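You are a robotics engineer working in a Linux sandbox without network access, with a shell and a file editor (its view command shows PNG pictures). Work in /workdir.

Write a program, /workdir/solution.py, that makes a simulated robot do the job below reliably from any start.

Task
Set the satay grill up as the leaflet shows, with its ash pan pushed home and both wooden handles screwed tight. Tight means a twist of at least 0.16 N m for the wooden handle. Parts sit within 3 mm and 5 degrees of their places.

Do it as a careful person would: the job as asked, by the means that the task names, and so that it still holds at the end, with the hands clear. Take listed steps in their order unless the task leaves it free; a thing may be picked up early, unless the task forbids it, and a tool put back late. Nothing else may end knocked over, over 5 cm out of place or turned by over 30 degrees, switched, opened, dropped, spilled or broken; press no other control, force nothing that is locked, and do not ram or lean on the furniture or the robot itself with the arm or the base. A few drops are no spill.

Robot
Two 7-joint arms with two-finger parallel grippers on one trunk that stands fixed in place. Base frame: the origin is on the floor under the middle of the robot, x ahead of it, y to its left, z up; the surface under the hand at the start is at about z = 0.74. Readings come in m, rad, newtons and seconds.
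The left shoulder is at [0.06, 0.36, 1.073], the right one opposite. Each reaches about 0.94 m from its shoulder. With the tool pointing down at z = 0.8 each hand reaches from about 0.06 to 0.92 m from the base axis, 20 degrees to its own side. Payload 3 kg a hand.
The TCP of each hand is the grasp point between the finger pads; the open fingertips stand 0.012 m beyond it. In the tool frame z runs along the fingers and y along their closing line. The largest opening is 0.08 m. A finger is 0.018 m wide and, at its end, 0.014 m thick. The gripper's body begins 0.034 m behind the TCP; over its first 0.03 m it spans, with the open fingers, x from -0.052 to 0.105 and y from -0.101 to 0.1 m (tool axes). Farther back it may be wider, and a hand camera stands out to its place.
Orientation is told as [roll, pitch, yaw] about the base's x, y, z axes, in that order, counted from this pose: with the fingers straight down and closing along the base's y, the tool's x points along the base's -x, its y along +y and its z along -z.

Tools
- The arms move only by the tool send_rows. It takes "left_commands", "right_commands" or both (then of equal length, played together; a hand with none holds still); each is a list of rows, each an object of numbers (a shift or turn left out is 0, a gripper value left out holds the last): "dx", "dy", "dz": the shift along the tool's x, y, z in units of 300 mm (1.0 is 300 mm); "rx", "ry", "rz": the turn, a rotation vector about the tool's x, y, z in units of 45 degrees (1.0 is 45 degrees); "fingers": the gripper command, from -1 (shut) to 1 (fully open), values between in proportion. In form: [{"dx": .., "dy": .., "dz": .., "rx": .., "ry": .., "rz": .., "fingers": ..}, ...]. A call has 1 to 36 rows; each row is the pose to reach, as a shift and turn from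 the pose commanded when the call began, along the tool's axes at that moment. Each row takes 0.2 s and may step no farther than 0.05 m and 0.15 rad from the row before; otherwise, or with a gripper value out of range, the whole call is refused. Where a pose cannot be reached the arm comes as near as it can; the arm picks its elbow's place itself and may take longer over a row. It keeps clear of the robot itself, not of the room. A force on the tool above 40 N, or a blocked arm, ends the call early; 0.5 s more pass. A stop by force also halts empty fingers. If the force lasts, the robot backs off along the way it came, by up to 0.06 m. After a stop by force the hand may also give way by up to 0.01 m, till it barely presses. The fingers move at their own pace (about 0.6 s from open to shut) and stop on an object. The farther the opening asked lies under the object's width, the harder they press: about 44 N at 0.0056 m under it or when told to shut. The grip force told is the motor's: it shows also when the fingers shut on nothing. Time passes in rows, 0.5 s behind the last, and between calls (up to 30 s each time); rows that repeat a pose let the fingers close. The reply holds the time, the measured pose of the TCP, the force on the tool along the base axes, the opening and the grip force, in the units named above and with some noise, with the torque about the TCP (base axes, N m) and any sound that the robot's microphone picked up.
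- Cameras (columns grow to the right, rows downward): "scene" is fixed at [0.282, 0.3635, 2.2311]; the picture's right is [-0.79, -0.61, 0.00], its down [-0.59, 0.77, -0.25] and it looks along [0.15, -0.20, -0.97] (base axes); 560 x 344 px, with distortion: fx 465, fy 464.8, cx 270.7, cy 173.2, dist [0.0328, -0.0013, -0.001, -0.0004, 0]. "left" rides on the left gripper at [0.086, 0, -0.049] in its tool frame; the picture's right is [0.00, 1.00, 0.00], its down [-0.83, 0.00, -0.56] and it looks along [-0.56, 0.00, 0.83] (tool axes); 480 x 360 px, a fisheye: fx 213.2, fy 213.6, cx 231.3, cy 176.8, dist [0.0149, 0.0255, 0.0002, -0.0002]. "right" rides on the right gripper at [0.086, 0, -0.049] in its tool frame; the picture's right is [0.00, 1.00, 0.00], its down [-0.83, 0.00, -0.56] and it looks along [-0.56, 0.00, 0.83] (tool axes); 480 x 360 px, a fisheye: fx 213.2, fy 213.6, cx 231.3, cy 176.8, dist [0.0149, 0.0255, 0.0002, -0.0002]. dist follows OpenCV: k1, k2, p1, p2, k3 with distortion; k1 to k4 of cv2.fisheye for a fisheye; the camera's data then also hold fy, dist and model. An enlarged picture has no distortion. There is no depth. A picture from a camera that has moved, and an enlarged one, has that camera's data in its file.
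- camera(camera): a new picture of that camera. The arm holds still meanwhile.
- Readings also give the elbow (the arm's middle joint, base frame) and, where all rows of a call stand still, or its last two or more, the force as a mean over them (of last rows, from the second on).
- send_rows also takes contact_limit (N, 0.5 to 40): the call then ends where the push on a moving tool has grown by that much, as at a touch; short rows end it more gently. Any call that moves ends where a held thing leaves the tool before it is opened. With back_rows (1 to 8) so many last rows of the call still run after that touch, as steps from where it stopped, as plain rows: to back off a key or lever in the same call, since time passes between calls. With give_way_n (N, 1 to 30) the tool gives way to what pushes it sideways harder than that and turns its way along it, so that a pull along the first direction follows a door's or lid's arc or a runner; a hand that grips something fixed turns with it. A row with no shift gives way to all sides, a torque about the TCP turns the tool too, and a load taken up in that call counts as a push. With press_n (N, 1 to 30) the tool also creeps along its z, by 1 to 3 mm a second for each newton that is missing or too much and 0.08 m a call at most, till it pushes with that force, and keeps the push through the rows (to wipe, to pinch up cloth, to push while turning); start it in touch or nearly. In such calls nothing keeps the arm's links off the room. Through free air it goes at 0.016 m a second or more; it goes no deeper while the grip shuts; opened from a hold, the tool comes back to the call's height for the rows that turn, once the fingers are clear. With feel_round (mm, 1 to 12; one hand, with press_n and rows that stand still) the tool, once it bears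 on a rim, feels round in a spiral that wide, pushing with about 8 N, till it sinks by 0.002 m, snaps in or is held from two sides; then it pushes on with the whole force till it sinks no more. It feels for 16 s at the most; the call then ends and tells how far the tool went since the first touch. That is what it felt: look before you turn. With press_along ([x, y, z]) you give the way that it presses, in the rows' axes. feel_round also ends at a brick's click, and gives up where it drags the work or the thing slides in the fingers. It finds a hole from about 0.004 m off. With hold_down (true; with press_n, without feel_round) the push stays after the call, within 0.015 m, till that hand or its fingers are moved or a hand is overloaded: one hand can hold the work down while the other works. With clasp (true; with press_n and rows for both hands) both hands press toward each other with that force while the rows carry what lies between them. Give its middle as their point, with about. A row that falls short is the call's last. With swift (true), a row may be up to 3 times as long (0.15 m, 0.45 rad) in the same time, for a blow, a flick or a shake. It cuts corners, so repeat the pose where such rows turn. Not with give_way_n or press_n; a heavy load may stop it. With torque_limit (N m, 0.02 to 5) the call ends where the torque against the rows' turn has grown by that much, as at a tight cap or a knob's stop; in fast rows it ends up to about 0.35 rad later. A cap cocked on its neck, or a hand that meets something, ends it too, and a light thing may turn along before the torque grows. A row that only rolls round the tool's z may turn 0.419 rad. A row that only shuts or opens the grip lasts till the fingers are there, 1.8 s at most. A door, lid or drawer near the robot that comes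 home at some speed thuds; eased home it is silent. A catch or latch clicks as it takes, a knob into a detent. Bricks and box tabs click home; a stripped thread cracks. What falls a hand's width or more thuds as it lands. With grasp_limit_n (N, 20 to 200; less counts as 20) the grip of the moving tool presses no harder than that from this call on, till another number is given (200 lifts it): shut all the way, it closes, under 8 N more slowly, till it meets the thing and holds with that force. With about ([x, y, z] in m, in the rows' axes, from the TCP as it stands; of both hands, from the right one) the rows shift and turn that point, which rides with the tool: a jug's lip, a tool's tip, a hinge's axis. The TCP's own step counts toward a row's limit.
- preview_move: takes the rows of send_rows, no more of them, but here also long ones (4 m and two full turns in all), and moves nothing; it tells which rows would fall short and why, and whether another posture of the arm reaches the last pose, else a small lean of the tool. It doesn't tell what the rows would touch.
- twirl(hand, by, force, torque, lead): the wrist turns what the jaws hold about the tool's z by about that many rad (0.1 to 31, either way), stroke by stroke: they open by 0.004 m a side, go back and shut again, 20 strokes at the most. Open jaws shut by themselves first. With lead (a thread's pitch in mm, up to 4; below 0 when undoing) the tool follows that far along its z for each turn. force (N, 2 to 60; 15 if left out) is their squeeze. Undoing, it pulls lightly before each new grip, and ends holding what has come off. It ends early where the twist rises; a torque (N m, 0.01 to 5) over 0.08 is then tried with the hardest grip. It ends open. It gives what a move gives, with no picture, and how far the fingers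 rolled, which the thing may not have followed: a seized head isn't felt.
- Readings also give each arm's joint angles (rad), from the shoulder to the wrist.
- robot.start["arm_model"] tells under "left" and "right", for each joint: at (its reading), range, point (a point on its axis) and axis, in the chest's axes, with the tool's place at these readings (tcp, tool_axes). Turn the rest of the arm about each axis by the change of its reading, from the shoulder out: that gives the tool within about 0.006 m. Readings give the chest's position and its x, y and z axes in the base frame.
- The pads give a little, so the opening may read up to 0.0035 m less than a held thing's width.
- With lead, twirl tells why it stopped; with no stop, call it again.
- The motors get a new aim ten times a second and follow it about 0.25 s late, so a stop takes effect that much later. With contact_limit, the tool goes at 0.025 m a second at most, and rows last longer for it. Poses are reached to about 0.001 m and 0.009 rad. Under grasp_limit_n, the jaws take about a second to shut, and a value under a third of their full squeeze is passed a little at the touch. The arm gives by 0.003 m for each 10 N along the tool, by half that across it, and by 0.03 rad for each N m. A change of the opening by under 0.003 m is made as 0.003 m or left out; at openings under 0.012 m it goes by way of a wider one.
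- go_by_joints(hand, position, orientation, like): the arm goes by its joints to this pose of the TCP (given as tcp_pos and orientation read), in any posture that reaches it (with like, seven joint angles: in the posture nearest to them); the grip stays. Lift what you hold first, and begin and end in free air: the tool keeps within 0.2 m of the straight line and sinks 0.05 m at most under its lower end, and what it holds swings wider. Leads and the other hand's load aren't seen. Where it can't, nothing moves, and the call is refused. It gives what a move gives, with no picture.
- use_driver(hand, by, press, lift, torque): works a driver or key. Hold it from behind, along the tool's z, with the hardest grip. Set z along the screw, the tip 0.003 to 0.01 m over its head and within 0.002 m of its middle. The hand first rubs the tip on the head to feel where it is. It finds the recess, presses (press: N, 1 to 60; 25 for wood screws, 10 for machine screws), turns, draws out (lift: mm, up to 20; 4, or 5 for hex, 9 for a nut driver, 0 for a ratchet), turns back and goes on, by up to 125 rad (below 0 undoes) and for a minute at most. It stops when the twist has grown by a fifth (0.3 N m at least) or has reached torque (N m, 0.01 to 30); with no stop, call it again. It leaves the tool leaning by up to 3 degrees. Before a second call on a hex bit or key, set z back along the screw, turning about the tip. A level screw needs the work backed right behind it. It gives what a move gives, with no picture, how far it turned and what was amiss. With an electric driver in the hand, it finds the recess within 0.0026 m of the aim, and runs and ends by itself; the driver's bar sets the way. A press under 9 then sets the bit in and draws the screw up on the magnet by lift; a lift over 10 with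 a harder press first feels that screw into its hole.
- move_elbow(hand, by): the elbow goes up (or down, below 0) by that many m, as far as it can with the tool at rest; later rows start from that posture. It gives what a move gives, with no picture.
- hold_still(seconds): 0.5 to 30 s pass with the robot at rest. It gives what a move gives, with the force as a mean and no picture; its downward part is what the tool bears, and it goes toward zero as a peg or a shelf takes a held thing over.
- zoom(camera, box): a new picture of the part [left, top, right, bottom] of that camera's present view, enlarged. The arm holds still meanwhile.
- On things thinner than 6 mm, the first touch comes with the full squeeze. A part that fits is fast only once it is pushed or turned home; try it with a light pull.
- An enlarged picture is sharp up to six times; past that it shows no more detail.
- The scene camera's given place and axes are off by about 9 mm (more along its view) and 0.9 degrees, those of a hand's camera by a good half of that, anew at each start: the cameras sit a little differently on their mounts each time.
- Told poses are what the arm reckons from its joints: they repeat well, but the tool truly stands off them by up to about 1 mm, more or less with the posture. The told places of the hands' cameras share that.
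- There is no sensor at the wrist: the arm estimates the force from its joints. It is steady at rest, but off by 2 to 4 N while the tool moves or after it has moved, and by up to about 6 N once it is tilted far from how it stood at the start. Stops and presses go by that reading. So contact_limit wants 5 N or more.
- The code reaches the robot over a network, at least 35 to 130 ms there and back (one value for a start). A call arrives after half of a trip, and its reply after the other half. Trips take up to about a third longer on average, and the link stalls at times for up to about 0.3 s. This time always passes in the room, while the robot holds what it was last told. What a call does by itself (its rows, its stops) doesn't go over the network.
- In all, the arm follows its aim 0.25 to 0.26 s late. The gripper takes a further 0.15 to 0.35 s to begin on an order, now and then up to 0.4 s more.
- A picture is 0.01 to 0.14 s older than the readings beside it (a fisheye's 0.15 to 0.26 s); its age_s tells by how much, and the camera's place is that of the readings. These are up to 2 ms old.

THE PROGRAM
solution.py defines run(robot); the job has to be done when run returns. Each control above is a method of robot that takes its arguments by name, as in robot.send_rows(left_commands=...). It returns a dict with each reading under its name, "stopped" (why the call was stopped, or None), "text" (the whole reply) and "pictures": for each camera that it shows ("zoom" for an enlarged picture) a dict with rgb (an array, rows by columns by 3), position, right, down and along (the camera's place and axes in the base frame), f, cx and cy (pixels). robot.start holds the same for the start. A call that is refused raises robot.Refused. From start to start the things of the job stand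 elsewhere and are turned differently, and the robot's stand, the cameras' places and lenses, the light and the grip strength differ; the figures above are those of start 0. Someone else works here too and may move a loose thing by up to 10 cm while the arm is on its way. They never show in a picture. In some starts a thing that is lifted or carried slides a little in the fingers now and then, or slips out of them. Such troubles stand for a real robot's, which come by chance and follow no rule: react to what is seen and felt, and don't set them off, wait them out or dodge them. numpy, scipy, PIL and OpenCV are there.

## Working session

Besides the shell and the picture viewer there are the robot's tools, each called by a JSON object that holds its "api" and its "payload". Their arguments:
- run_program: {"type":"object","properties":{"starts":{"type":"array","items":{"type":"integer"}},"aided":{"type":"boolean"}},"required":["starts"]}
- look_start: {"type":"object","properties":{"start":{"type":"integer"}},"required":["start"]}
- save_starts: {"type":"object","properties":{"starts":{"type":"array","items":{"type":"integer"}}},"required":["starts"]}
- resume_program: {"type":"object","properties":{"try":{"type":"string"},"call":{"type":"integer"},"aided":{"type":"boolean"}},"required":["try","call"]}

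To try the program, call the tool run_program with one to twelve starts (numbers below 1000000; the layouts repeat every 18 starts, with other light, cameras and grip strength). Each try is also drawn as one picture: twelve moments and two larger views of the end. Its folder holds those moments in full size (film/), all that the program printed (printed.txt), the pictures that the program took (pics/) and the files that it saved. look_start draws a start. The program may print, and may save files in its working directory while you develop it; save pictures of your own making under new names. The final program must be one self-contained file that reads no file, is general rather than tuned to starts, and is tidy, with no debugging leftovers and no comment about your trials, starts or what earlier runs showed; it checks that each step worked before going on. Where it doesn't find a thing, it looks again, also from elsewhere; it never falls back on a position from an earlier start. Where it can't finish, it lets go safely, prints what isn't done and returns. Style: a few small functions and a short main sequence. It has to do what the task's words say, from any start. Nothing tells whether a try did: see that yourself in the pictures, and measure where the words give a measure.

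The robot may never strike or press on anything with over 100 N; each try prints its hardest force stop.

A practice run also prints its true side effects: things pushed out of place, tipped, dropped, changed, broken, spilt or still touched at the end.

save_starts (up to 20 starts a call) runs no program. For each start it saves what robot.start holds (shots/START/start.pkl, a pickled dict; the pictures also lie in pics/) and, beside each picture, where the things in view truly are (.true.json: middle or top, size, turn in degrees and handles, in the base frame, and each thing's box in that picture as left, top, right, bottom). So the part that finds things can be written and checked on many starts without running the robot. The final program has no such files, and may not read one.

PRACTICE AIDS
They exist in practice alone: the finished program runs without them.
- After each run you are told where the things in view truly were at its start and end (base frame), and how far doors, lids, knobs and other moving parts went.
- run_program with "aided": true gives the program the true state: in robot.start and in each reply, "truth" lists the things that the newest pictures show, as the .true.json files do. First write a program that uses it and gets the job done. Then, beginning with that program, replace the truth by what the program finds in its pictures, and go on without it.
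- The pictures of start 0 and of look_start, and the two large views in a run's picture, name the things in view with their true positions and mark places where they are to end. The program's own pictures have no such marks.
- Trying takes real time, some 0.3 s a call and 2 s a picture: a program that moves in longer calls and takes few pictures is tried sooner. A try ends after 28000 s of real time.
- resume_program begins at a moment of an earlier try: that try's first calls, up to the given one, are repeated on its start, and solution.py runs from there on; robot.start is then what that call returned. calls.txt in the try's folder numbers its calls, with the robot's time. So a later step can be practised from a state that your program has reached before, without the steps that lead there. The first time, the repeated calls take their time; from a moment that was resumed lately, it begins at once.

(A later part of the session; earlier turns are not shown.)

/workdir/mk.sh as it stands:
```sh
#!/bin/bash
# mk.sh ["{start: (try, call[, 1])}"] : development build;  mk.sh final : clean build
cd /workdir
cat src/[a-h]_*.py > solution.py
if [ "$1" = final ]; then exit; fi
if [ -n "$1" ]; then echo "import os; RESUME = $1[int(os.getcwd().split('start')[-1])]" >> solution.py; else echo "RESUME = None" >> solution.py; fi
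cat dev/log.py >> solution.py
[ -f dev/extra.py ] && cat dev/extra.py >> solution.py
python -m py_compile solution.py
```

```bash
cd /workdir && cat src/d_finding.py; cat dev/log.py
```

```text
# ---------------------------------------------------------------- finding things

TABLE = 0.74
CELL = 3 * MM
CORNER = np.array([0.15, -0.85])
CELLS = CORNER + CELL * np.indices((360, 620)).transpose(1, 2, 0)
STAND = (abs(CELLS) < (0.2, 0.54)).all(-1)
PIT = 200
MARGINS = (2, 5, 9, 14)
CROWDING = np.array([np.inf, 3, 1, 0.3, 0])
PLAIN, SEEN, GLIMPSED = 0.65, 0.45, 0.25    # shares of a shape's edges that are found in the pictures


@dataclass(eq=False)
class Thing:
    """A thing and its pose; seat is its place in the grill's frame once it is fitted."""
    kind: Kind
    pose: np.ndarray
    seat: np.ndarray = None

    @property
    def body(self):
        return self.kind.shape, self.pose

    @property
    def middle(self):
        return apply(self.pose, self.kind.shape.middle)[0]


def on_table(pose):
    return flat(*pose[:2, 3], TABLE, yaw_of(pose))


def near(kind, pose, other, millimetres, degrees):
    distance, angle = gap(pose @ shift(*kind.shape.middle), other @ shift(*kind.shape.middle))
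    return distance < millimetres * MM and angle < degrees * DEG


def ramp(values, start, end):
    return np.clip((values - start) / (end - start), 0, 1)


def plane_at(height, cells=CELLS):
    return np.dstack([cells, np.full(cells.shape[:2], TABLE + height * MM)])


def colours_in(view):
    """How much each pixel looks like each stuff, judged against the table's own colour."""
    light = np.log(cv2.GaussianBlur(view.picture["rgb"].astype(np.float32), (0, 0), 0.8) + 8)
    tint = light - light[..., 1:2] * np.float32([1, 0, 1])
    if view.arm.table_tint is None:
        pixels = view.pixels(apply(inv(view.pose), plane_at(0)[110:240:3, 110:490:3]))
        view.arm.table_tint = np.median(view.sample(tint, pixels)[view.inside(pixels)], 0)
    red, bright, blue = (tint - view.arm.table_tint).transpose(2, 0, 1)
    colours = {"table": ramp(blue, 0.22, 0.1) * ramp(abs(red), 0.16, 0.08),
               "wood": ramp(red + blue / 4, 0.09, 0.17) * ramp(red, -0.02, 0.06),
               "blue": ramp(blue - red, 0.75, 0.95) * ramp(blue, 0.45, 0.6)}
    colours["metal"] = 1 - sum(colours.values()).clip(max=1)
    colours["dark"] = colours["metal"] * ramp(bright, -0.6, -1.0)
    return colours


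def footprint(shape, pose):
    """The cells that the shape covers, in a square with the pose's place in its middle."""
    half = int(norm(apply(pose, shape.cloud)[:, :2], axis=1).max() / CELL) + 6
    image = np.zeros((8 * half + 4, 8 * half + 4), np.float32)
    for solid in shape.solids:
        corners = (apply(pose, solid)[:, 1::-1] / CELL + half + 0.5) * 4
        cv2.fillConvexPoly(image, cv2.convexHull(corners.astype(np.int32)), 1)
    return cv2.resize(image, None, fx=0.25, fy=0.25, interpolation=cv2.INTER_AREA)


def disc(radius):
    return cv2.getStructuringElement(cv2.MORPH_ELLIPSE, (2 * radius + 1, 2 * radius + 1))


def values_at(grid, points, step=CELL):
    cells = ((points[..., :2] - CORNER) / step).astype(int)
    return grid.take(np.ravel_multi_index(cells.T, grid.shape, mode="clip")).T


class Relief:
    """The heights of things on a millimetre grid, grown by several margins."""

    def __init__(self, things, heaps):
        heights = np.full(3 * np.array(heaps.shape), -PIT, np.int16)
        solids = [apply(thing.pose, solid) for thing in things for solid in thing.kind.shape.solids]
        for solid in sorted(solids, key=lambda solid: solid[:, 2].max()):
            corners = ((solid[:, :2] - CORNER) / MM).round().astype(np.int32)[:, ::-1]
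            cv2.fillConvexPoly(heights, cv2.convexHull(corners), round((solid[:, 2].max() - TABLE) / MM))
        heights = np.maximum(heights, heaps.astype(np.int16).repeat(3, 0).repeat(3, 1))
        self.floors = []
        for margin, more in zip(MARGINS, np.diff(MARGINS, prepend=0)):
            heights = cv2.dilate(heights, disc(more))
            self.floors.append(heights + np.where(heights > 0, margin, 3).astype(np.int16))

    def crowding(self, cloud, poses, over=0.0):
        """How much speaks against each pose of the points; without end where they would touch."""
        poses = (shift(*-CORNER, over - TABLE) @ np.reshape(poses, (-1, 4, 4)) / MM).astype(np.float32)
        result = np.zeros(len(poses))
        for i, pose in enumerate(poses):
            x, y, z = pose[:3, :3] @ cloud.T.astype(np.float32) + pose[:3, 3:]
            cells = np.ravel_multi_index((x.astype(int), y.astype(int)), self.floors[0].shape, mode="clip")
            result[i] = CROWDING[sum((z >= floor.take(cells)).all() for floor in self.floors)]
        return result

    def dropped(self, cloud, poses):
        """The poses, each lowered or raised till the points just bear on something."""
        points = apply(poses, cloud)
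        floors = values_at(self.floors[0], points, MM) - MARGINS[0]
        poses[:, 2, 3] += (TABLE + floors * MM - points[..., 2]).max(1)
        return poses


def scattered(shape, poses, random, slide, tilt, yaw):
    """Each pose shifted and turned about the shape's middle at random, by about that much."""
    noise = random.normal(size=(len(poses), 6)) * np.c_[slide, slide, slide, tilt, tilt, yaw]
    turns = Rotation.from_rotvec(noise[:, 3:] * (0, 0, 1)) * Rotation.from_rotvec(noise[:, 3:] * (1, 1, 0))
    moved = poses.copy()
    moved[:, :3, :3] = turns.as_matrix() @ poses[:, :3, :3]
    moved[:, :3, 3] += noise[:, :3] + (poses - moved)[:, :3, :3] @ shape.middle
    return moved


@cache
def outlines(shape):
    """Directions all round a shape, and some of the edge points that show from each."""
    directions = Rotation.create_group("I").apply(unit(np.array([0.13, 0.31, 0.94])))
    shown = [shape.outline(shape.middle + 0.4 * direction) for direction in directions]
    return directions, np.array([some[np.linspace(0, len(some) - 1, 48).astype(int)] for some in shown])


class Clues:
    """What a view shows beside the things that are struck out: colours, edges, and how far it is free.
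    An edge is a vector at twice its angle, so that it does not matter which of its sides is brighter."""

    def __init__(self, view):
        self.view, self.colours = view, colours_in(view)
        self.free = FAR * view.inside(np.indices(view.image.shape[1::-1]).T).astype(np.float32, order="C")
        light = np.log(view.image) / np.float32(4 * view.grain)
        squares = ((cv2.Sobel(light, -1, 1, 0) + 1j * cv2.Sobel(light, -1, 0, 1)) ** 2).sum(2)
        self.edges = np.dstack([squares.real, squares.imag]) / (abs(squares)[..., None] + 14)
        self.strike(*view.hand, [], 8 * MM)

    def strike(self, shape, pose, blocks, reach=4 * MM):
        placed = inv(self.view.pose) @ pose
        shown = shape.outline(inv(placed)[:3, 3])
        shown = shown[~self.view.hidden(apply(placed, shape.points[shown]), blocks)]
        pixels, along = self.view.trace(shape, placed, shown)
        cv2.polylines(self.edges, np.stack([pixels - along, pixels + along], 1).round().astype(np.int32), False, 0, 3)
        self.free = np.minimum(self.free, self.view.depths(shape, pose, reach))

    def match(self, kind, poses, blur):
        """How well the view agrees with a thing at each of the poses."""
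        view, shape, placed = self.view, kind.shape, (inv(self.view.pose) @ poses).astype(np.float32)
        directions, shown = outlines(shape)
        shown = shown[((inv(placed)[:, :3, 3] - shape.middle) @ directions.T).argmax(1)]
        pixels, along = view.trace(shape, placed, shown)
        seen = norm(apply(placed, shape.points[shown]), axis=2) < view.sample(self.free, pixels) + 8 * MM
        x, y = np.moveaxis(along, 2, 0)
        edges = dot(view.sample(cv2.GaussianBlur(self.edges, (0, 0), blur), pixels), np.dstack([y * y - x * x, -2 * x * y]))
        stuff = view.sample(self.colours[kind.colour], 0.7 * pixels + 0.3 * pixels.mean(1, keepdims=True))
        return (seen * edges[..., 0]).mean(1) * (0.1 + (seen * stuff).sum(1) / (seen.sum(1) + 1))


class Overview:
    """The table as many views show it. What is known is struck out, and earlier heaps are left aside."""

    def __init__(self, views, heaps):
        self.views, self.clues, self.known = views, [Clues(view) for view in views], []
        bare = cv2.erode((self.level(0, "table")[0] > 0.6).astype(np.uint8), disc(2))
        patches = cv2.findContours(bare, cv2.RETR_EXTERNAL, cv2.CHAIN_APPROX_SIMPLE)[0]
        outline = np.vstack([patch for patch in patches if cv2.contourArea(patch) > max(map(cv2.contourArea, patches)) / 6])
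        self.top = cv2.fillConvexPoly(0 * bare, cv2.boxPoints(cv2.minAreaRect(outline)).astype(np.int32), 1)
        self.open = cv2.erode(self.top * (heaps == 0), disc(2), borderValue=0)

    def strike(self, *things):
        self.known += things
        for thing, clues in product(things, self.clues):
            clues.strike(*thing.body, [other.body for other in things if other is not thing])

    def level(self, height, *colours):
        """For each cell at that height: the share of the views that show each colour there."""
        points, sums = plane_at(height), 0
        for view, clues in zip(self.views, self.clues):
            near, mask = apply(inv(view.pose), points).astype(np.float32), np.float32(clues.free == FAR)
            layers = np.dstack([mask * clues.colours[colour] for colour in colours] + [mask])
            weight = ramp(norm(near, axis=-1, keepdims=True), 0.85, 0.35) ** 2
            sums = sums + weight * view.sample(layers, view.pixels(near))
        return ((sums[..., :-1] + 0.01) / (sums[..., -1:] + 0.02)).astype(np.float32).transpose(2, 0, 1)

    def match(self, kind, poses, blur=1):
        """How well the five most telling views agree with a thing at each of the poses."""
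        points = apply(poses, kind.shape.sketch[::4])
        clear = (values_at(self.open, points) * (points[..., 2] > TABLE - 4 * MM)).mean(1)
        return clear * np.sort([clues.match(kind, poses, blur) for clues in self.clues], 0)[-5:].mean(0).clip(0)

    def guesses(self, kind, count):
        """For each way to rest: where the footprint best matches the kind's colour, with table round it."""
        stuff, table = self.level(kind.height, kind.colour, "table")
        stuff, table = stuff ** 3 * self.open, np.maximum(1 - (1 - table) ** 3, 1 - self.top)
        for rest in kind.rests:
            poses = [turn(z=yaw * DEG) @ rest for yaw in range(0, kind.period_on(rest), 3)]
            best, which = 0 * stuff, np.zeros(stuff.shape, int)
            for index, pose in enumerate(poses):
                inner = footprint(kind.shape, pose)
                rim = cv2.dilate(inner, disc(4)) - cv2.dilate(inner, disc(1))
                score = cv2.filter2D(stuff, -1, inner / inner.sum()) * cv2.filter2D(table, -1, rim / rim.sum())
                which[score > best], best = index, np.maximum(best, score)
            for _ in range(count):
                i, j = np.unravel_index(best.argmax(), best.shape)
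                yield shift(*CELLS[i, j], TABLE) @ poses[which[i, j]], best[i, j]
                cv2.circle(best, (j, i), 25 if kind is GRILL else 7, 0, -1)

    def accept(self, kind, fits, least):
        """Strikes out the best of the fits, if it is rated that well."""
        ratings = [share * self.match(kind, pose[None])[0] ** 0.5 for pose, share in fits]
        if max(ratings, default=0) > least:
            pose = fits[np.argmax(ratings)][0]
            if kind is POT:
                pose = max(pose, pose @ MOUTH @ turn(x=PI), key=self.hollowness)
            sunk = max(0, TABLE - apply(pose, kind.shape.cloud)[:, 2].min())
            self.strike(Thing(kind, shift(z=sunk) @ kind.upright(pose)))

    def hollowness(self, pot):
        """How dark the pot's mouth shows. Its outline alone is the same from both ends."""
        weights, darks = [], []
        for view, clues in zip(self.views, self.clues):
            mouth = inv(view.pose) @ pot @ MOUTH
            pixel = view.pixels(mouth[None, None, :3, 3])
            shown = view.sample(clues.free, pixel).item() > norm(mouth[:3, 3])
            weights.append(shown * max(0, -unit(mouth[:3, 3]) @ mouth[:3, 2]) ** 2)
            darks.append(1 / view.sample(view.image, pixel).sum() ** 0.5)
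        return np.dot(weights, darks) / (sum(weights) + 0.05)

    def find_on_table(self, kind, least=0.4):
        fits = []
        for pose, score in self.guesses(kind, 3):
            for guess in (pose, reversed_end_for_end(kind, pose))[:1 + (kind.period_on(pose) == 360)]:
                fitted, share = fit_resting(kind, guess, self.views, self.known)
                fits.append((fitted, share * score ** 0.5))
        self.accept(kind, fits, least)

    def find_shield_in_block(self):
        blocks = [thing.body for thing in self.known]
        self.accept(SHIELD, [fit_pose(SHIELD.shape, pose @ place(0, 0, 8), self.views, pose, (15, 1, 0, 0, 0, 0.5), blocks)
                             for shape, pose in blocks if shape is BLOCK.shape], 0.3)

    def candidates(self, kind, hints):
        """Drops the shape in many ways round the hints, and breeds the poses that match best."""
        random, shape, count = np.random.default_rng(), kind.shape, 30000
        starts = [*hints, *(on_table(hint) @ rest for hint in hints for rest in kind.rests)]
        sizes = np.exp(random.uniform(np.log([5 * MM, DEG, 2 * DEG]), np.log([0.12, 1.6, 2]), (count, 3)))
        poses = scattered(shape, random.choice(starts, count), random, *sizes.T)
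        relief = Relief(self.known, 0 * self.open)
        poses = np.vstack([hints, in_batches(lambda some: relief.dropped(shape.sketch, some), poses, 3000)])
        scores = in_batches(lambda some: self.match(kind, some, 3), poses, 6000)
        for kept, size, blur in [(400, 10, 3), (200, 7, 2.5), (100, 6, 2), (50, 4, 1.5), (25, 3, 1), (10, 2, 1)]:
            sizes = np.tile(np.linspace(0, size * MM, 6000 // kept), kept)
            poses = poses[np.argsort(-scores)[:kept]].repeat(6000 // kept, 0)
            poses = scattered(shape, poses, random, sizes, sizes / shape.radius, sizes / shape.radius)
            scores = self.match(kind, poses, blur).reshape(kept, -1)
            poses, scores = poses.reshape(kept, -1, 4, 4)[range(kept), scores.argmax(1)], scores.max(1)
        return [*poses, *hints]

    def find_anywhere(self, kind, hints):
        """Seeks a thing in any pose, such as one that has fallen onto something."""
        hints, blocks = hints + [guess for guess, _ in self.guesses(kind, 1)], [thing.body for thing in self.known]
        self.accept(kind, [fit_freely(kind, pose, self.views, blocks, 2) for pose in self.candidates(kind, hints)], 0.15)

    def heaps(self):
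        """Heights (mm) to keep over the other things on the table. They may rise toward the back;
        the widest one, the leaflet, does so steeply. Between the table and the robot's stand the hands may go lower."""
        table = self.level(0, "table")[0]
        doubtful, covered = (cv2.morphologyEx(self.top * (table < limit), cv2.MORPH_OPEN, disc(3)) for limit in (0.55, 0.25))
        labels = cv2.connectedComponents(doubtful)[1] * covered
        outlines = [cv2.convexHull(cv2.findNonZero(np.uint8(labels == label))) for label in np.unique(labels)[1:]]
        heights = np.zeros(table.shape)
        for rank, outline in enumerate(sorted(outlines, key=lambda outline: -np.ptp(outline[..., 0]))):
            inside = cv2.fillConvexPoly(0 * covered, outline, 1)
            depth = inside.cumsum(0) * CELL / MM
            heights = np.maximum(heights, inside * (25 + 0.4 * depth if rank else 12 + 2 * depth))
        front = cv2.dilate(self.top, disc(3)).argmax(0)
        front[front == 0] = np.median(front[front > 0])
        return np.where(STAND, 15, heights.clip(max=280) - PIT * (np.c_[:len(heights)] < front))


def reversed_end_for_end(kind, pose):
    pivot = shift(*apply(pose, kind.shape.cloud).mean(0))
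    return pivot @ turn(z=PI) @ inv(pivot) @ pose


def fit_resting(kind, pose, views, others, slack=4):
    """Fits a thing that keeps its height and may be off by some millimetres."""
    spread = (slack, slack, 0, 0, 0, (kind.period_on(pose) > 1) * min(8, slack * MM / kind.shape.radius / DEG))
    axes = shift(*apply(pose, kind.shape.middle)[0])
    return fit_pose(kind.shape, pose, views, axes, spread, [other.body for other in others])


def fit_freely(kind, pose, views, blocks, slack):
    """Fits a thing that may be off by about that many millimetres, in any direction."""
    degrees = min(2 * slack, slack * MM / kind.shape.radius / DEG)
    spread = (slack, slack, slack, degrees, degrees, degrees * (kind.spin > 30))
    return fit_pose(kind.shape, pose, views, pose @ shift(*kind.shape.middle), spread, blocks)


def calibrate(views, grill):
    """Fits the grill and the open fingertips together with how each camera sits on its hand."""
    arms = list(dict.fromkeys(view.arm for view in views))
    spreads = np.array([(4, 4, 1, 0, 0, 1.5)] + [(3.5, 3.5, 6, 0.35, 0.35, 0.35)] * len(arms)) * MM_AND_DEG

    def poses(x):
        return [nudge(twist) for twist in x.reshape(-1, 6) * spreads]

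    def tool_placing(x, view):
        return inv(view.arm.mount @ poses(x)[1 + arms.index(view.arm)])

    def grill_placing(x, view):
        return inv(view.told @ poses(x)[1 + arms.index(view.arm)]) @ grill @ poses(x)[0]

    x, share = fit([(GRILL.shape, view, grill_placing, [view.hand]) for view in views]
                   + [(FINGERTIPS, view, tool_placing, []) for view in views], spreads.size)
    change, *errors = poses(x)
    return on_table(grill @ change), share, dict(zip(arms, errors))


# ======== development logging (not part of the final program)
import pickle, time, traceback, os
_log = open('log.txt', 'w'); _state = dict(calls=0, truth=[], t=0, world=None)
def log(*a):
    print('[%d %.0fs]' % (_state['calls'], _state['t']), *a, file=_log, flush=True)
def _r(v, n=1): return np.round(np.asarray(v, float), n).tolist()
def true_pose(t):
    n=t['name'].split()[-1]; P=flat(*t['centre'][:2],t['foot_top_z'][0],t['yaw']*DEG)
    if n=='grill': return n,GRILL,P@shift(y=0.0295)
    if n=='pan': return n,PAN,P@shift(y=-0.033)
    if n=='handle': return n,HANDLE,(flat(*t['centre'],t['yaw']*DEG)@turn(y=-PI/2) if t['tilt']>45 else flat(*t['centre'],0))@shift(z=-0.0265)
    if n=='block': return n,BLOCK,P@turn(z=PI/2)
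    return n,dict(grate=GRATE,log=LOG,bar=BAR,shield=SHIELD,pot=POT,lid=LID).get(n),P
def _versus(shape, pose):
    c = apply(pose, shape.middle)[0]; best = None
    for t in _state['truth']:
        n, K, P = true_pose(t)
        if K is not None and K.shape is shape:
            tc = apply(P, shape.middle)[0] if K is GRILL else np.array(t['centre'])
            if best is None or norm(c - tc) < norm(best[0]): best = (c - tc, t)
    return '' if best is None else 'err %s tilt %s/%.1f yaw %s/%.1f' % (_r(best[0] / MM), best[1]['tilt'], np.arccos(np.clip(pose[2, 2], -1, 1)) / DEG, best[1]['yaw'], yaw_of(pose) / DEG)
_call = Link.call
def call(self, control, **kw):
    _state['calls'] += 1
    r = _call(self, control, **kw)
    _state['t'] = r.get('t', _state['t'])
    if r.get('truth') and control in ('camera', 'zoom'):
        _state['truth'] = r['truth']; _state.setdefault('truths', {})[_state['calls']] = r['truth']
    extra = [l for l in r['text'].split('\n') if l and not l.startswith(('left_', 'right_', 't:', 'chest', 'truth', 'stopped', 'hardest', 'stops so')) and 'joints allow' not in l and control not in ('camera', 'zoom')]
    opts = {k: v for k, v in kw.items() if 'commands' not in k}
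    if control == 'go_by_joints': opts = dict(before=_state.get(kw['hand']), after=r[kw['hand'] + '_joint angles']); extra.append('UNTWIST')
    for h in ('left', 'right'): _state[h] = r.get(h + '_joint angles', _state.get(h))
    if 'short by' in r['text']: extra.append(str([_state['left'], _state['right']]))
    if r.get('stopped') or extra:
        hands = [h for h in ('left', 'right') if h + '_commands' in kw or kw.get('hand') == h]
        log('  ', control, opts, (r.get('stopped') or '')[:90], ' / '.join(extra)[:400], [(_r(r[h + '_contact_force']), r[h + '_opening']) for h in hands])
    return r
Link.call = call
_fit_pose = fit_pose
_names = {id(k.shape): k.name for k in LEAFLET_ORDER + [GRILL, BLOCK]}
def fit_pose(shape, pose, views, axes, spread, blocks=(), **kw):
    p, q = _fit_pose(shape, pose, views, axes, spread, blocks, **kw)
    if len(views) < 4:
        import sys
        f = sys._getframe(1); who = f.f_code.co_name if f.f_code.co_name != 'fit_resting' else f.f_back.f_code.co_name
        if who == 'fit_freely': who = f.f_back.f_code.co_name + ('' if spread[0] < 3 else '_wide')
        if who in ('<genexpr>', 'fit_from'): who = 'refit_load' if spread[0] < 2 else 'wide'
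        if who == 'fit_grill': who = 'own' if 'dist' in views[0].picture else 'side'
        log('   fit', who, _names[id(shape)], 'q %.2f' % q, 'chg', _r(twist_of(inv(axes) @ p @ inv(pose) @ axes) / MM_AND_DEG), _versus(shape, p))
        _state.setdefault('fits', []).append((_state['calls'], _names[id(shape)], pose, p, axes, spread, [v.pose for v in views], [v.hand[1] for v in views], [(_names.get(id(b), None) or round(2000 * abs(b.solids[0][:, 1]).min()), P) for b, P in blocks]))
    return p, q
def dump(world):
    pickle.dump(dict(things=[(t.kind.name, t.pose, None if t.seat is None else [i for i, s in enumerate(t.kind.seats) if s is t.seat][0]) for t in world.things],
                     heaps=world.heaps.astype(np.int16), top=world.top, arms=[(a.mount_error, a.table_tint) for a in world.arms]), open('state%03d.pkl' % _state['calls'], 'wb'))
def restore(world, path):
    d = pickle.load(open(path, 'rb')); K = {k.name: k for k in LEAFLET_ORDER + [GRILL, BLOCK]}
    world.things = [Thing(K[n], p, None if s is None else K[n].seats[s]) for n, p, s in d['things']]; world.heaps = d['heaps'].astype(float); world.top = d['top']
    for a, (m, t) in zip(world.arms, d['arms']): a.mount_error, a.table_tint = m, t
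def _wrap(name):
    f = globals().get(name)
    if f is None: return
    def g(*a, **k):
        w = a[0] if isinstance(a[0], World) else None; t0 = time.process_time()
        if name == 'look_round' and RESUME and not _state.get('resumed'):
            _state['resumed'] = True; restore(w, '/workdir/runs/%s/state%03d.pkl' % RESUME[:2]); _state['calls'] = RESUME[1]
            if len(RESUME) < 3: return None
        if name == 'look_round' and w.things: dump(w)
        if name == 'take_stock' and a[1] is None: return
        if name == 'pick':
            dump(w); m = a[1]; k_ = m.thing.kind
            log('PICK', k_.name, m.arm.name, 'grasp', [i for i, x in enumerate(k_.grasps) if x is m.grasp], 'from', _r(m.start[:3, 3], 3), 'to', _r(m.end[:3, 3], 3), 'seat' if m.seat is not None else 'spot', 'dq', [_r(x.reading('joint angles') - x.posture(x.pose).joints)[:3:2] for x in w.arms])
        else: log(name.upper(), *[x.kind.name if isinstance(x, Thing) else x.name for x in a if isinstance(x, (Thing, Kind, Arm))])
        try: r = f(*a, **k)
        except Trouble as e:
            log('TROUBLE in', name, e); raise
        if name == 'take_stock':
            log('  found', ' '.join(t.kind.name.split()[-1] + '*' * (t.seat is not None) for t in w.things), [_r(twist_of(x.mount_error) / MM_AND_DEG) for x in w.arms], 'cpu %.0f' % (time.process_time() - t0)); dump(w)
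        return r
    globals()[name] = g
for _n in ('look_round', 'take_stock', 'install', 'pick', 'put_aside', 'fit_in', 'carry_grill', 'slide', 'let_go', 'screw_tight', 'push_home', 'feel_onto_stud', 'inspect', 'look_along'): _wrap(_n)
_anywhere = Overview.find_anywhere
def find_anywhere(self, kind, hints):
    n = len(self.known); _anywhere(self, kind, hints); t = self.known[-1]
    if n == len(self.known): return log('  anywhere', kind.name, 'NOT FOUND')
    _state['truth'] = list({(x['name'], tuple(x['centre'])): x for c, T in _state.get('truths', {}).items() if c > _state['calls'] - 22 for x in T}.values())
    log('  anywhere', kind.name, 'at', _r(t.middle, 3), 'in grill', _r(apply(inv(self.known[0].pose), t.middle)[0] / MM, 0), _versus(*t.body))
Overview.find_anywhere = find_anywhere
_run = run
def run(robot):
    import socket; log('START', time.strftime('%H:%M:%S'), socket.gethostname(), os.cpu_count(), os.getcwd())
    try: _run(robot)
    except Exception:
        log(traceback.format_exc()); print(traceback.format_exc()[-150:])
    pickle.dump(_state.get('fits'), open('fits.pkl', 'wb')); pickle.dump(_state.get('truths'), open('truths.pkl', 'wb')); log('END', time.strftime('%H:%M:%S'), 'cpu %.0f' % time.process_time())
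_link_init = Link.__init__
def _init(self, robot):
    _link_init(self, robot)
    if RESUME:
        self.readings.update(robot.hold_still(seconds=0.5))
        self.readings['pictures'] = {n: robot.camera(camera=n)['pictures'][n] for n in ('left', 'right')}
Link.__init__ = _init
```

```bash
cd /workdir && ./mk.sh "{1016:('044_start1016',78,1)}" && echo ok && ls runs/044_start1016/ | head -30 && sed -n 70,82p runs/044_start1016/calls.txt | cut -c1-200
```

```text
ok
calls.txt
film
film.png
pics
printed.txt
solution.py
state078.pkl
70 203.3 s send_rows
71 204.4 s send_rows
72 206.4 s send_rows
73 208.4 s send_rows
74 214.1 s send_rows
75 215.3 s send_rows
76 220.5 s send_rows
77 222.2 s send_rows
78 226.4 s send_rows
79 226.5 s camera
80 230.0 s send_rows
81 230.1 s camera
82 237.9 s send_rows
```

{"api": "resume_program", "payload": {"try": "044_start1016", "call": 78}}

```text
start 1016: the program ran to its end; ended at 1403 s after 483 calls; force stops 0; side effects: none; picture: runs/049_start1016/film.png
truly, at the start (base frame, m): satay grill middle [0.73, 0.164, 0.798], turned 87.0 degrees; ash pan middle [0.507, 0.142, 0.752], turned -92.0 degrees; fire grate middle [0.634, 0.467, 0.757], turned 0.0 degrees; charcoal log middle [0.48, 0.313, 0.757], turned 120.0 degrees; skewer bar middle [0.642, -0.113, 0.749], turned 2.0 degrees; charcoal log middle [0.567, 0.341, 0.757], turned -95.0 degrees; skewer bar middle [0.77, -0.306, 0.749], turned 106.0 degrees; wind shield middle [0.715, 0.605, 0.788], turned -17.0 degrees; basting pot middle [0.562, -0.013, 0.764], turned 14.0 degrees; basting pot lid middle [0.496, -0.244, 0.755], turned -1.0 degrees; wooden handle middle [0.669, -0.202, 0.756], turned 149.0 degrees; wooden handle middle [0.582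, -0.214, 0.756], turned 38.0 degrees
truly, at the end (base frame, m): satay grill middle [0.471, 0.245, 0.798], turned -90.0 degrees; ash pan middle [0.481, 0.246, 0.786], turned -90.0 degrees; fire grate middle [0.5, 0.245, 0.818], turned -90.0 degrees; charcoal log middle [0.501, 0.316, 0.822], turned 90.0 degrees; skewer bar middle [0.47, 0.245, 0.85], turned 90.0 degrees; charcoal log middle [0.501, 0.174, 0.822], turned 90.0 degrees; skewer bar middle [0.531, 0.245, 0.85], turned 90.0 degrees; wind shield middle [0.555, 0.244, 0.856], turned -90.0 degrees; basting pot middle [0.412, 0.107, 0.822], turned -66.0 degrees; basting pot lid middle [0.412, 0.107, 0.854], turned -37.0 degrees; wooden handle middle [0.5, 0.048, 0.847], turned 98.0 degrees; wooden handle middle [0.501, 0.442, 0.847], turned -119.0 degrees; slotted block middle [0.715, 0.605, 0.753], turned -107.0 degrees
the left hand did not get where it was sent (stopped in row 6 (left hand): the held thing left the tool; the commanded pose is now the measured one)
the left hand did not get where it was sent (stopped in row 8 (left hand): the held thing left the tool; the commanded pose is now the measured one)
```

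```bash
cd /workdir && grep -v "   fit " runs/049_start1016/log.txt | cut -c1-260
```

```text
[0 0s] START 19:53:06 vm 2 /workdir/runs/049_start1016
[78 0s] LOOK_ROUND
[86 252s]    move_elbow {'hand': 'left', 'by': 0.2}  left hand out of reach, approached as far as the arm can: row 1 [([-0.2, 0.2, 0.5], 0.08)]
[100 286s]    move_elbow {'hand': 'right', 'by': 0.2}  right hand out of reach, approached as far as the arm can: row 1 [([-1.4, 1.3, -0.8], 0.08)]
[107 300s] TAKE_STOCK
[107 300s]   found grill bar grate pan log log pot lid handle handle bar block shield [[10.2, 2.5, 3.0, 0.5, -0.1, -0.2], [-2.3, -7.2, -2.4, 0.0, 0.7, 0.1]] cpu 75
[107 300s] CARRY_GRILL
[130 376s] INSTALL wooden handle
[130 376s] PICK wooden handle right grasp [7] from [0.604, -0.198, 0.756] to [0.629, 0.051, 0.797] spot dq [[-0.6, 1.2], [0.4, -0.6]]
[132 390s]    move_elbow {'hand': 'left', 'by': 0.2}  left hand out of reach, approached as far as the arm can: row 1 [([-0.7, -0.8, 0.6], 0.0141)]
[133 394s]    go_by_joints {'before': [-2.594, 0.145, 1.943, 2.224, 0.237, 1.066, -1.923], 'after': [-0.724, -0.049, 0.044, 2.215, 0.382, 1.105, -2.03]}  UNTWIST [([0.3, 0.2, -1.6], 0.0141)]
[145 410s] PUT_ASIDE
[147 419s]    move_elbow {'hand': 'right', 'by': 0.2}  right hand out of reach, approached as far as the arm can: row 1 [([-3.0, -0.6, -1.2], 0.0307)]
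[154 428s] PICK wooden handle left grasp [0] from [0.629, 0.051, 0.797] to [0.775, 0.365, 0.82] seat dq [[-0.0, 0.0], [0.3, -0.4]]
[165 450s] FIT_IN
[169 458s] FEEL_ONTO_STUD left
[173 462s] SCREW_TIGHT left
[174 528s]    twirl {'hand': 'left', 'by': 25, 'lead': 1.25, 'torque': 0.3}  fingers rolled: 17.628 / strokes: 7 [([1.0, -0.3, -1.0], 0.0489)]
[175 564s]    twirl {'hand': 'left', 'by': 25, 'lead': 1.25, 'torque': 0.3} the twist at the wrist rose to the torque asked for fingers rolled: 3.142 / strokes: 4 [([0.0, -0.1, 0.0], 0.0483)]
[178 566s] PICK wooden handle right grasp [7] from [0.648, -0.188, 0.756] to [0.628, 0.051, 0.797] spot dq [[-0.1, 0.1], [1.1, -1.0]]
[189 589s] PUT_ASIDE
[191 596s]    move_elbow {'hand': 'right', 'by': 0.2}  right hand out of reach, approached as far as the arm can: row 1 [([-3.5, 0.4, -1.8], 0.0307)]
[197 604s] PICK wooden handle left grasp [0] from [0.628, 0.051, 0.797] to [0.704, -0.023, 0.82] seat dq [[0.1, -0.1], [0.2, -0.3]]
[208 627s]    send_rows {} stopped in row 6 (left hand): the held thing left the tool; the commanded pose is now the   [([-0.1, 0.6, 0.4], 0.0)]
[208 627s] TROUBLE in pick the left hand did not get where it was sent (stopped in row 6 (left hand): the held thing left the tool; the commanded pose is now the measured one)
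[208 627s] TROUBLE in install the left hand did not get where it was sent (stopped in row 6 (left hand): the held thing left the tool; the commanded pose is now the measured one)
[208 627s] LET_GO
[212 632s] LOOK_ROUND
[221 658s]    move_elbow {'hand': 'left', 'by': 0.2}  left hand out of reach, approached as far as the arm can: row 1 [([0.6, 0.5, -0.7], 0.08)]
[241 704s] TAKE_STOCK
[241 704s]   anywhere wooden handle at [0.627, 0.05, 0.823] in grill [140.0, -89.0, 83.0] 
[241 704s]   found grill handle* grate pan log log pot lid bar bar block shield handle [[10.2, 2.5, 3.0, 0.5, -0.1, -0.2], [-2.3, -7.2, -2.4, 0.0, 0.7, 0.1]] cpu 106
[241 704s] INSTALL wooden handle
[241 704s] PICK wooden handle left grasp [0] from [0.628, 0.05, 0.797] to [0.705, -0.022, 0.82] seat dq [[0.3, -0.3], [0.2, -0.2]]
[252 750s] FIT_IN
[258 758s] FEEL_ONTO_STUD left
[261 762s] SCREW_TIGHT left
[262 830s]    twirl {'hand': 'left', 'by': 25, 'lead': 1.25, 'torque': 0.3}  fingers rolled: 18.675 / strokes: 7 [([0.7, 0.2, 0.4], 0.0489)]
[263 853s]    twirl {'hand': 'left', 'by': 25, 'lead': 1.25, 'torque': 0.3} the twist at the wrist rose to the torque asked for fingers rolled: 0.017 / strokes: 2 [([-0.1, -0.4, -0.3], 0.0489)]
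[266 855s] INSTALL ash pan
[266 855s] PICK ash pan right grasp [1] from [0.475, 0.143, 0.74] to [0.688, 0.181, 0.774] seat dq [[-0.2, 0.2], [0.2, -0.2]]
[278 879s] FIT_IN
[284 886s] PUSH_HOME right
[291 897s] INSTALL fire grate
[291 897s] PICK fire grate left grasp [0] from [0.633, 0.468, 0.74] to [0.74, 0.171, 0.801] seat dq [[0.2, -0.2], [-0.3, 0.4]]
[302 923s] FIT_IN
[306 931s] PUSH_HOME left
[313 941s] INSTALL charcoal log
[313 941s] PICK charcoal log left grasp [4] from [0.48, 0.313, 0.74] to [0.752, 0.241, 0.806] seat dq [[-0.2, 0.3], [-0.0, 0.1]]
[322 955s] FIT_IN
[327 962s] PUSH_HOME left
[334 970s] PICK charcoal log left grasp [4] from [0.567, 0.341, 0.74] to [0.727, 0.101, 0.806] seat dq [[-0.4, 0.5], [-0.0, 0.1]]
[343 983s] FIT_IN
[344 986s]    send_rows {} stopped in row 8 (left hand): the held thing left the tool; the commanded pose is now the  heard: thud [([1.6, -0.3, 0.5], 0.0)]
[344 986s] TROUBLE in fit_in the left hand did not get where it was sent (stopped in row 8 (left hand): the held thing left the tool; the commanded pose is now the measured one)
[344 986s] TROUBLE in install the left hand did not get where it was sent (stopped in row 8 (left hand): the held thing left the tool; the commanded pose is now the measured one)
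[344 986s] LET_GO
[348 991s] LOOK_ROUND
[352 1002s]    move_elbow {'hand': 'left', 'by': 0.2}  left hand out of reach, approached as far as the arm can: row 1 [([0.6, 0.1, -0.9], 0.0798)]
[358 1018s]    move_elbow {'hand': 'left', 'by': 0.2}  left hand out of reach, approached as far as the arm can: row 1 [([1.4, 0.8, 0.3], 0.0798)]
[372 1052s]    move_elbow {'hand': 'right', 'by': 0.2}  right hand out of reach, approached as far as the arm can: row 1 [([-0.6, 1.7, 0.2], 0.08)]
[379 1065s] TAKE_STOCK
[379 1065s]   found grill handle* grate* pan* log* handle* log pot lid bar bar block shield [[10.2, 2.5, 3.0, 0.5, -0.1, -0.2], [-2.3, -7.2, -2.4, 0.0, 0.7, 0.1]] cpu 50
[379 1065s] CARRY_GRILL
[400 1139s] INSTALL wooden handle
[400 1139s] INSTALL ash pan
[400 1139s] INSTALL fire grate
[400 1139s] INSTALL charcoal log
[400 1139s] PICK charcoal log left grasp [4] from [0.677, 0.291, 0.74] to [0.5, 0.174, 0.805] seat dq [[0.9, -0.9], [-0.2, 0.2]]
[405 1156s]    move_elbow {'hand': 'left', 'by': 0.2}  left hand out of reach, approached as far as the arm can: row 1 [([1.3, -0.3, 1.2], 0.0456)]
[413 1165s] FIT_IN
[418 1176s] PUSH_HOME left
[425 1184s] INSTALL skewer bar
[425 1184s] PICK skewer bar left grasp [31] from [0.642, -0.113, 0.74] to [0.47, 0.245, 0.841] seat dq [[0.0, -0.0], [0.8, -0.8]]
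[436 1226s] FIT_IN
[441 1234s] PUSH_HOME left
[448 1240s] LOOK_ALONG left skewer bar
[450 1243s] PICK skewer bar right grasp [31] from [0.771, -0.306, 0.74] to [0.53, 0.245, 0.841] seat dq [[0.1, -0.1], [0.8, -0.8]]
[462 1264s] FIT_IN
[468 1274s] PUSH_HOME right
[475 1280s] LOOK_ALONG right skewer bar
[477 1283s] INSTALL wind shield
[477 1283s] PICK wind shield left grasp [7] from [0.714, 0.607, 0.748] to [0.556, 0.244, 0.816] seat dq [[0.6, -0.6], [0.3, -0.4]]
[479 1292s]    move_elbow {'hand': 'right', 'by': 0.2}  right hand out of reach, approached as far as the arm can: row 1 [([0.1, -0.1, -0.7], 0.0195)]
[491 1308s] FIT_IN
[496 1316s] PUSH_HOME left
[503 1324s] INSTALL basting pot
[503 1324s] PICK basting pot right grasp [1] from [0.563, -0.013, 0.74] to [0.412, 0.107, 0.797] seat dq [[0.4, -0.4], [0.8, -0.7]]
[516 1347s] FIT_IN
[522 1356s] PUSH_HOME right
[529 1362s] INSTALL pot lid
[529 1362s] PICK pot lid right grasp [1] from [0.498, -0.244, 0.74] to [0.413, 0.107, 0.839] seat dq [[0.9, -0.9], [0.2, -0.2]]
[540 1379s] FIT_IN
[546 1388s] PUSH_HOME right
[553 1394s] INSPECT
[555 1401s]    move_elbow {'hand': 'right', 'by': 0.2}  right hand out of reach, approached as far as the arm can: row 1 [([0.1, 1.7, -0.8], 0.0248)]
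[558 1403s] END 20:59:27 cpu 348
```

View /workdir/runs/049_start1016/film.png

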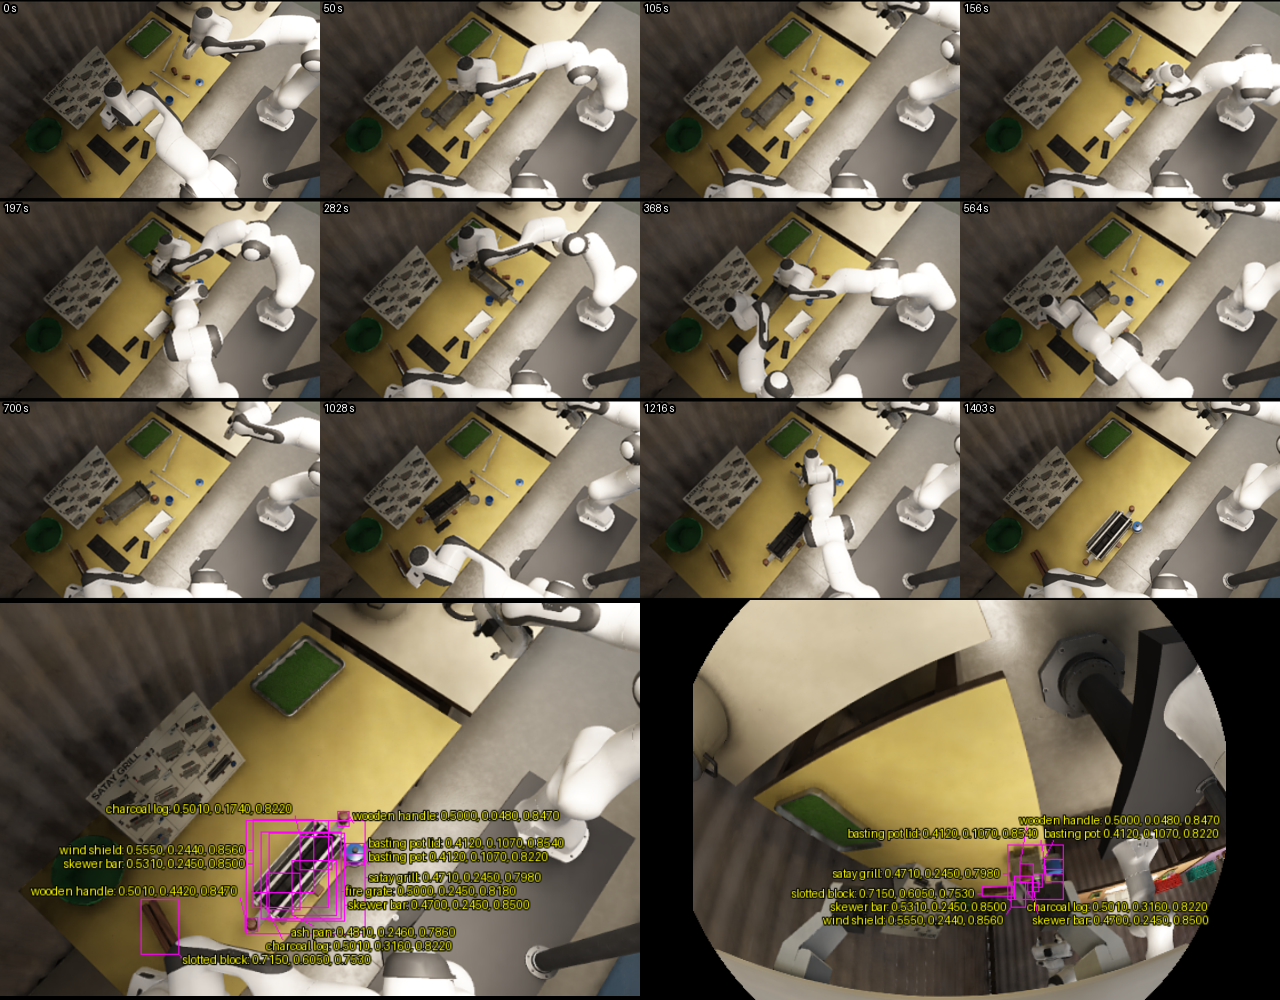

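```bash
cd /workdir && ./mk.sh final && python -m py_compile solution.py && cp solution.py dev/final_050.py && wc -l solution.py && grep -nE "open\(|pickle|truth|RESUME|import " solution.py; sed -n 1,40p solution.py
```

```text
1965 solution.py
8:from contextlib import suppress
9:from dataclasses import dataclass
10:from functools import cache
11:from itertools import cycle, islice, product
13:import cv2
14:import numpy as np
15:from numpy.linalg import inv, norm
16:from scipy.ndimage import gaussian_filter1d
17:from scipy.sparse.csgraph import dijkstra
18:from scipy.spatial import ConvexHull
19:from scipy.spatial.distance import cdist
20:from scipy.spatial.transform import Rotation
"""Sets the satay grill up as its leaflet shows.

Every part is known by its shape. The hand cameras find the parts and fit these shapes to
the edges in their pictures; a planner then picks a hand and a grasp that are in reach and
clear of everything else. Poses are 4x4 matrices in the base frame; lengths are in metres,
except in the shape tables, which are in millimetres.
"""
from contextlib import suppress
from dataclasses import dataclass
from functools import cache
from itertools import cycle, islice, product

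import cv2
import numpy as np
from numpy.linalg import inv, norm
from scipy.ndimage import gaussian_filter1d
from scipy.sparse.csgraph import dijkstra
from scipy.spatial import ConvexHull
from scipy.spatial.distance import cdist
from scipy.spatial.transform import Rotation

PI = np.pi
MM = 0.001
DEG = PI / 180
MM_AND_DEG = np.repeat([MM, DEG], 3)


class Trouble(Exception):
    """A step did not go as planned."""


# ---------------------------------------------------------------- poses and shapes

def shift(x=0.0, y=0.0, z=0.0):
    pose = np.eye(4)
    pose[:3, 3] = x, y, z
    return pose


def turn(x=0.0, y=0.0, z=0.0):
```

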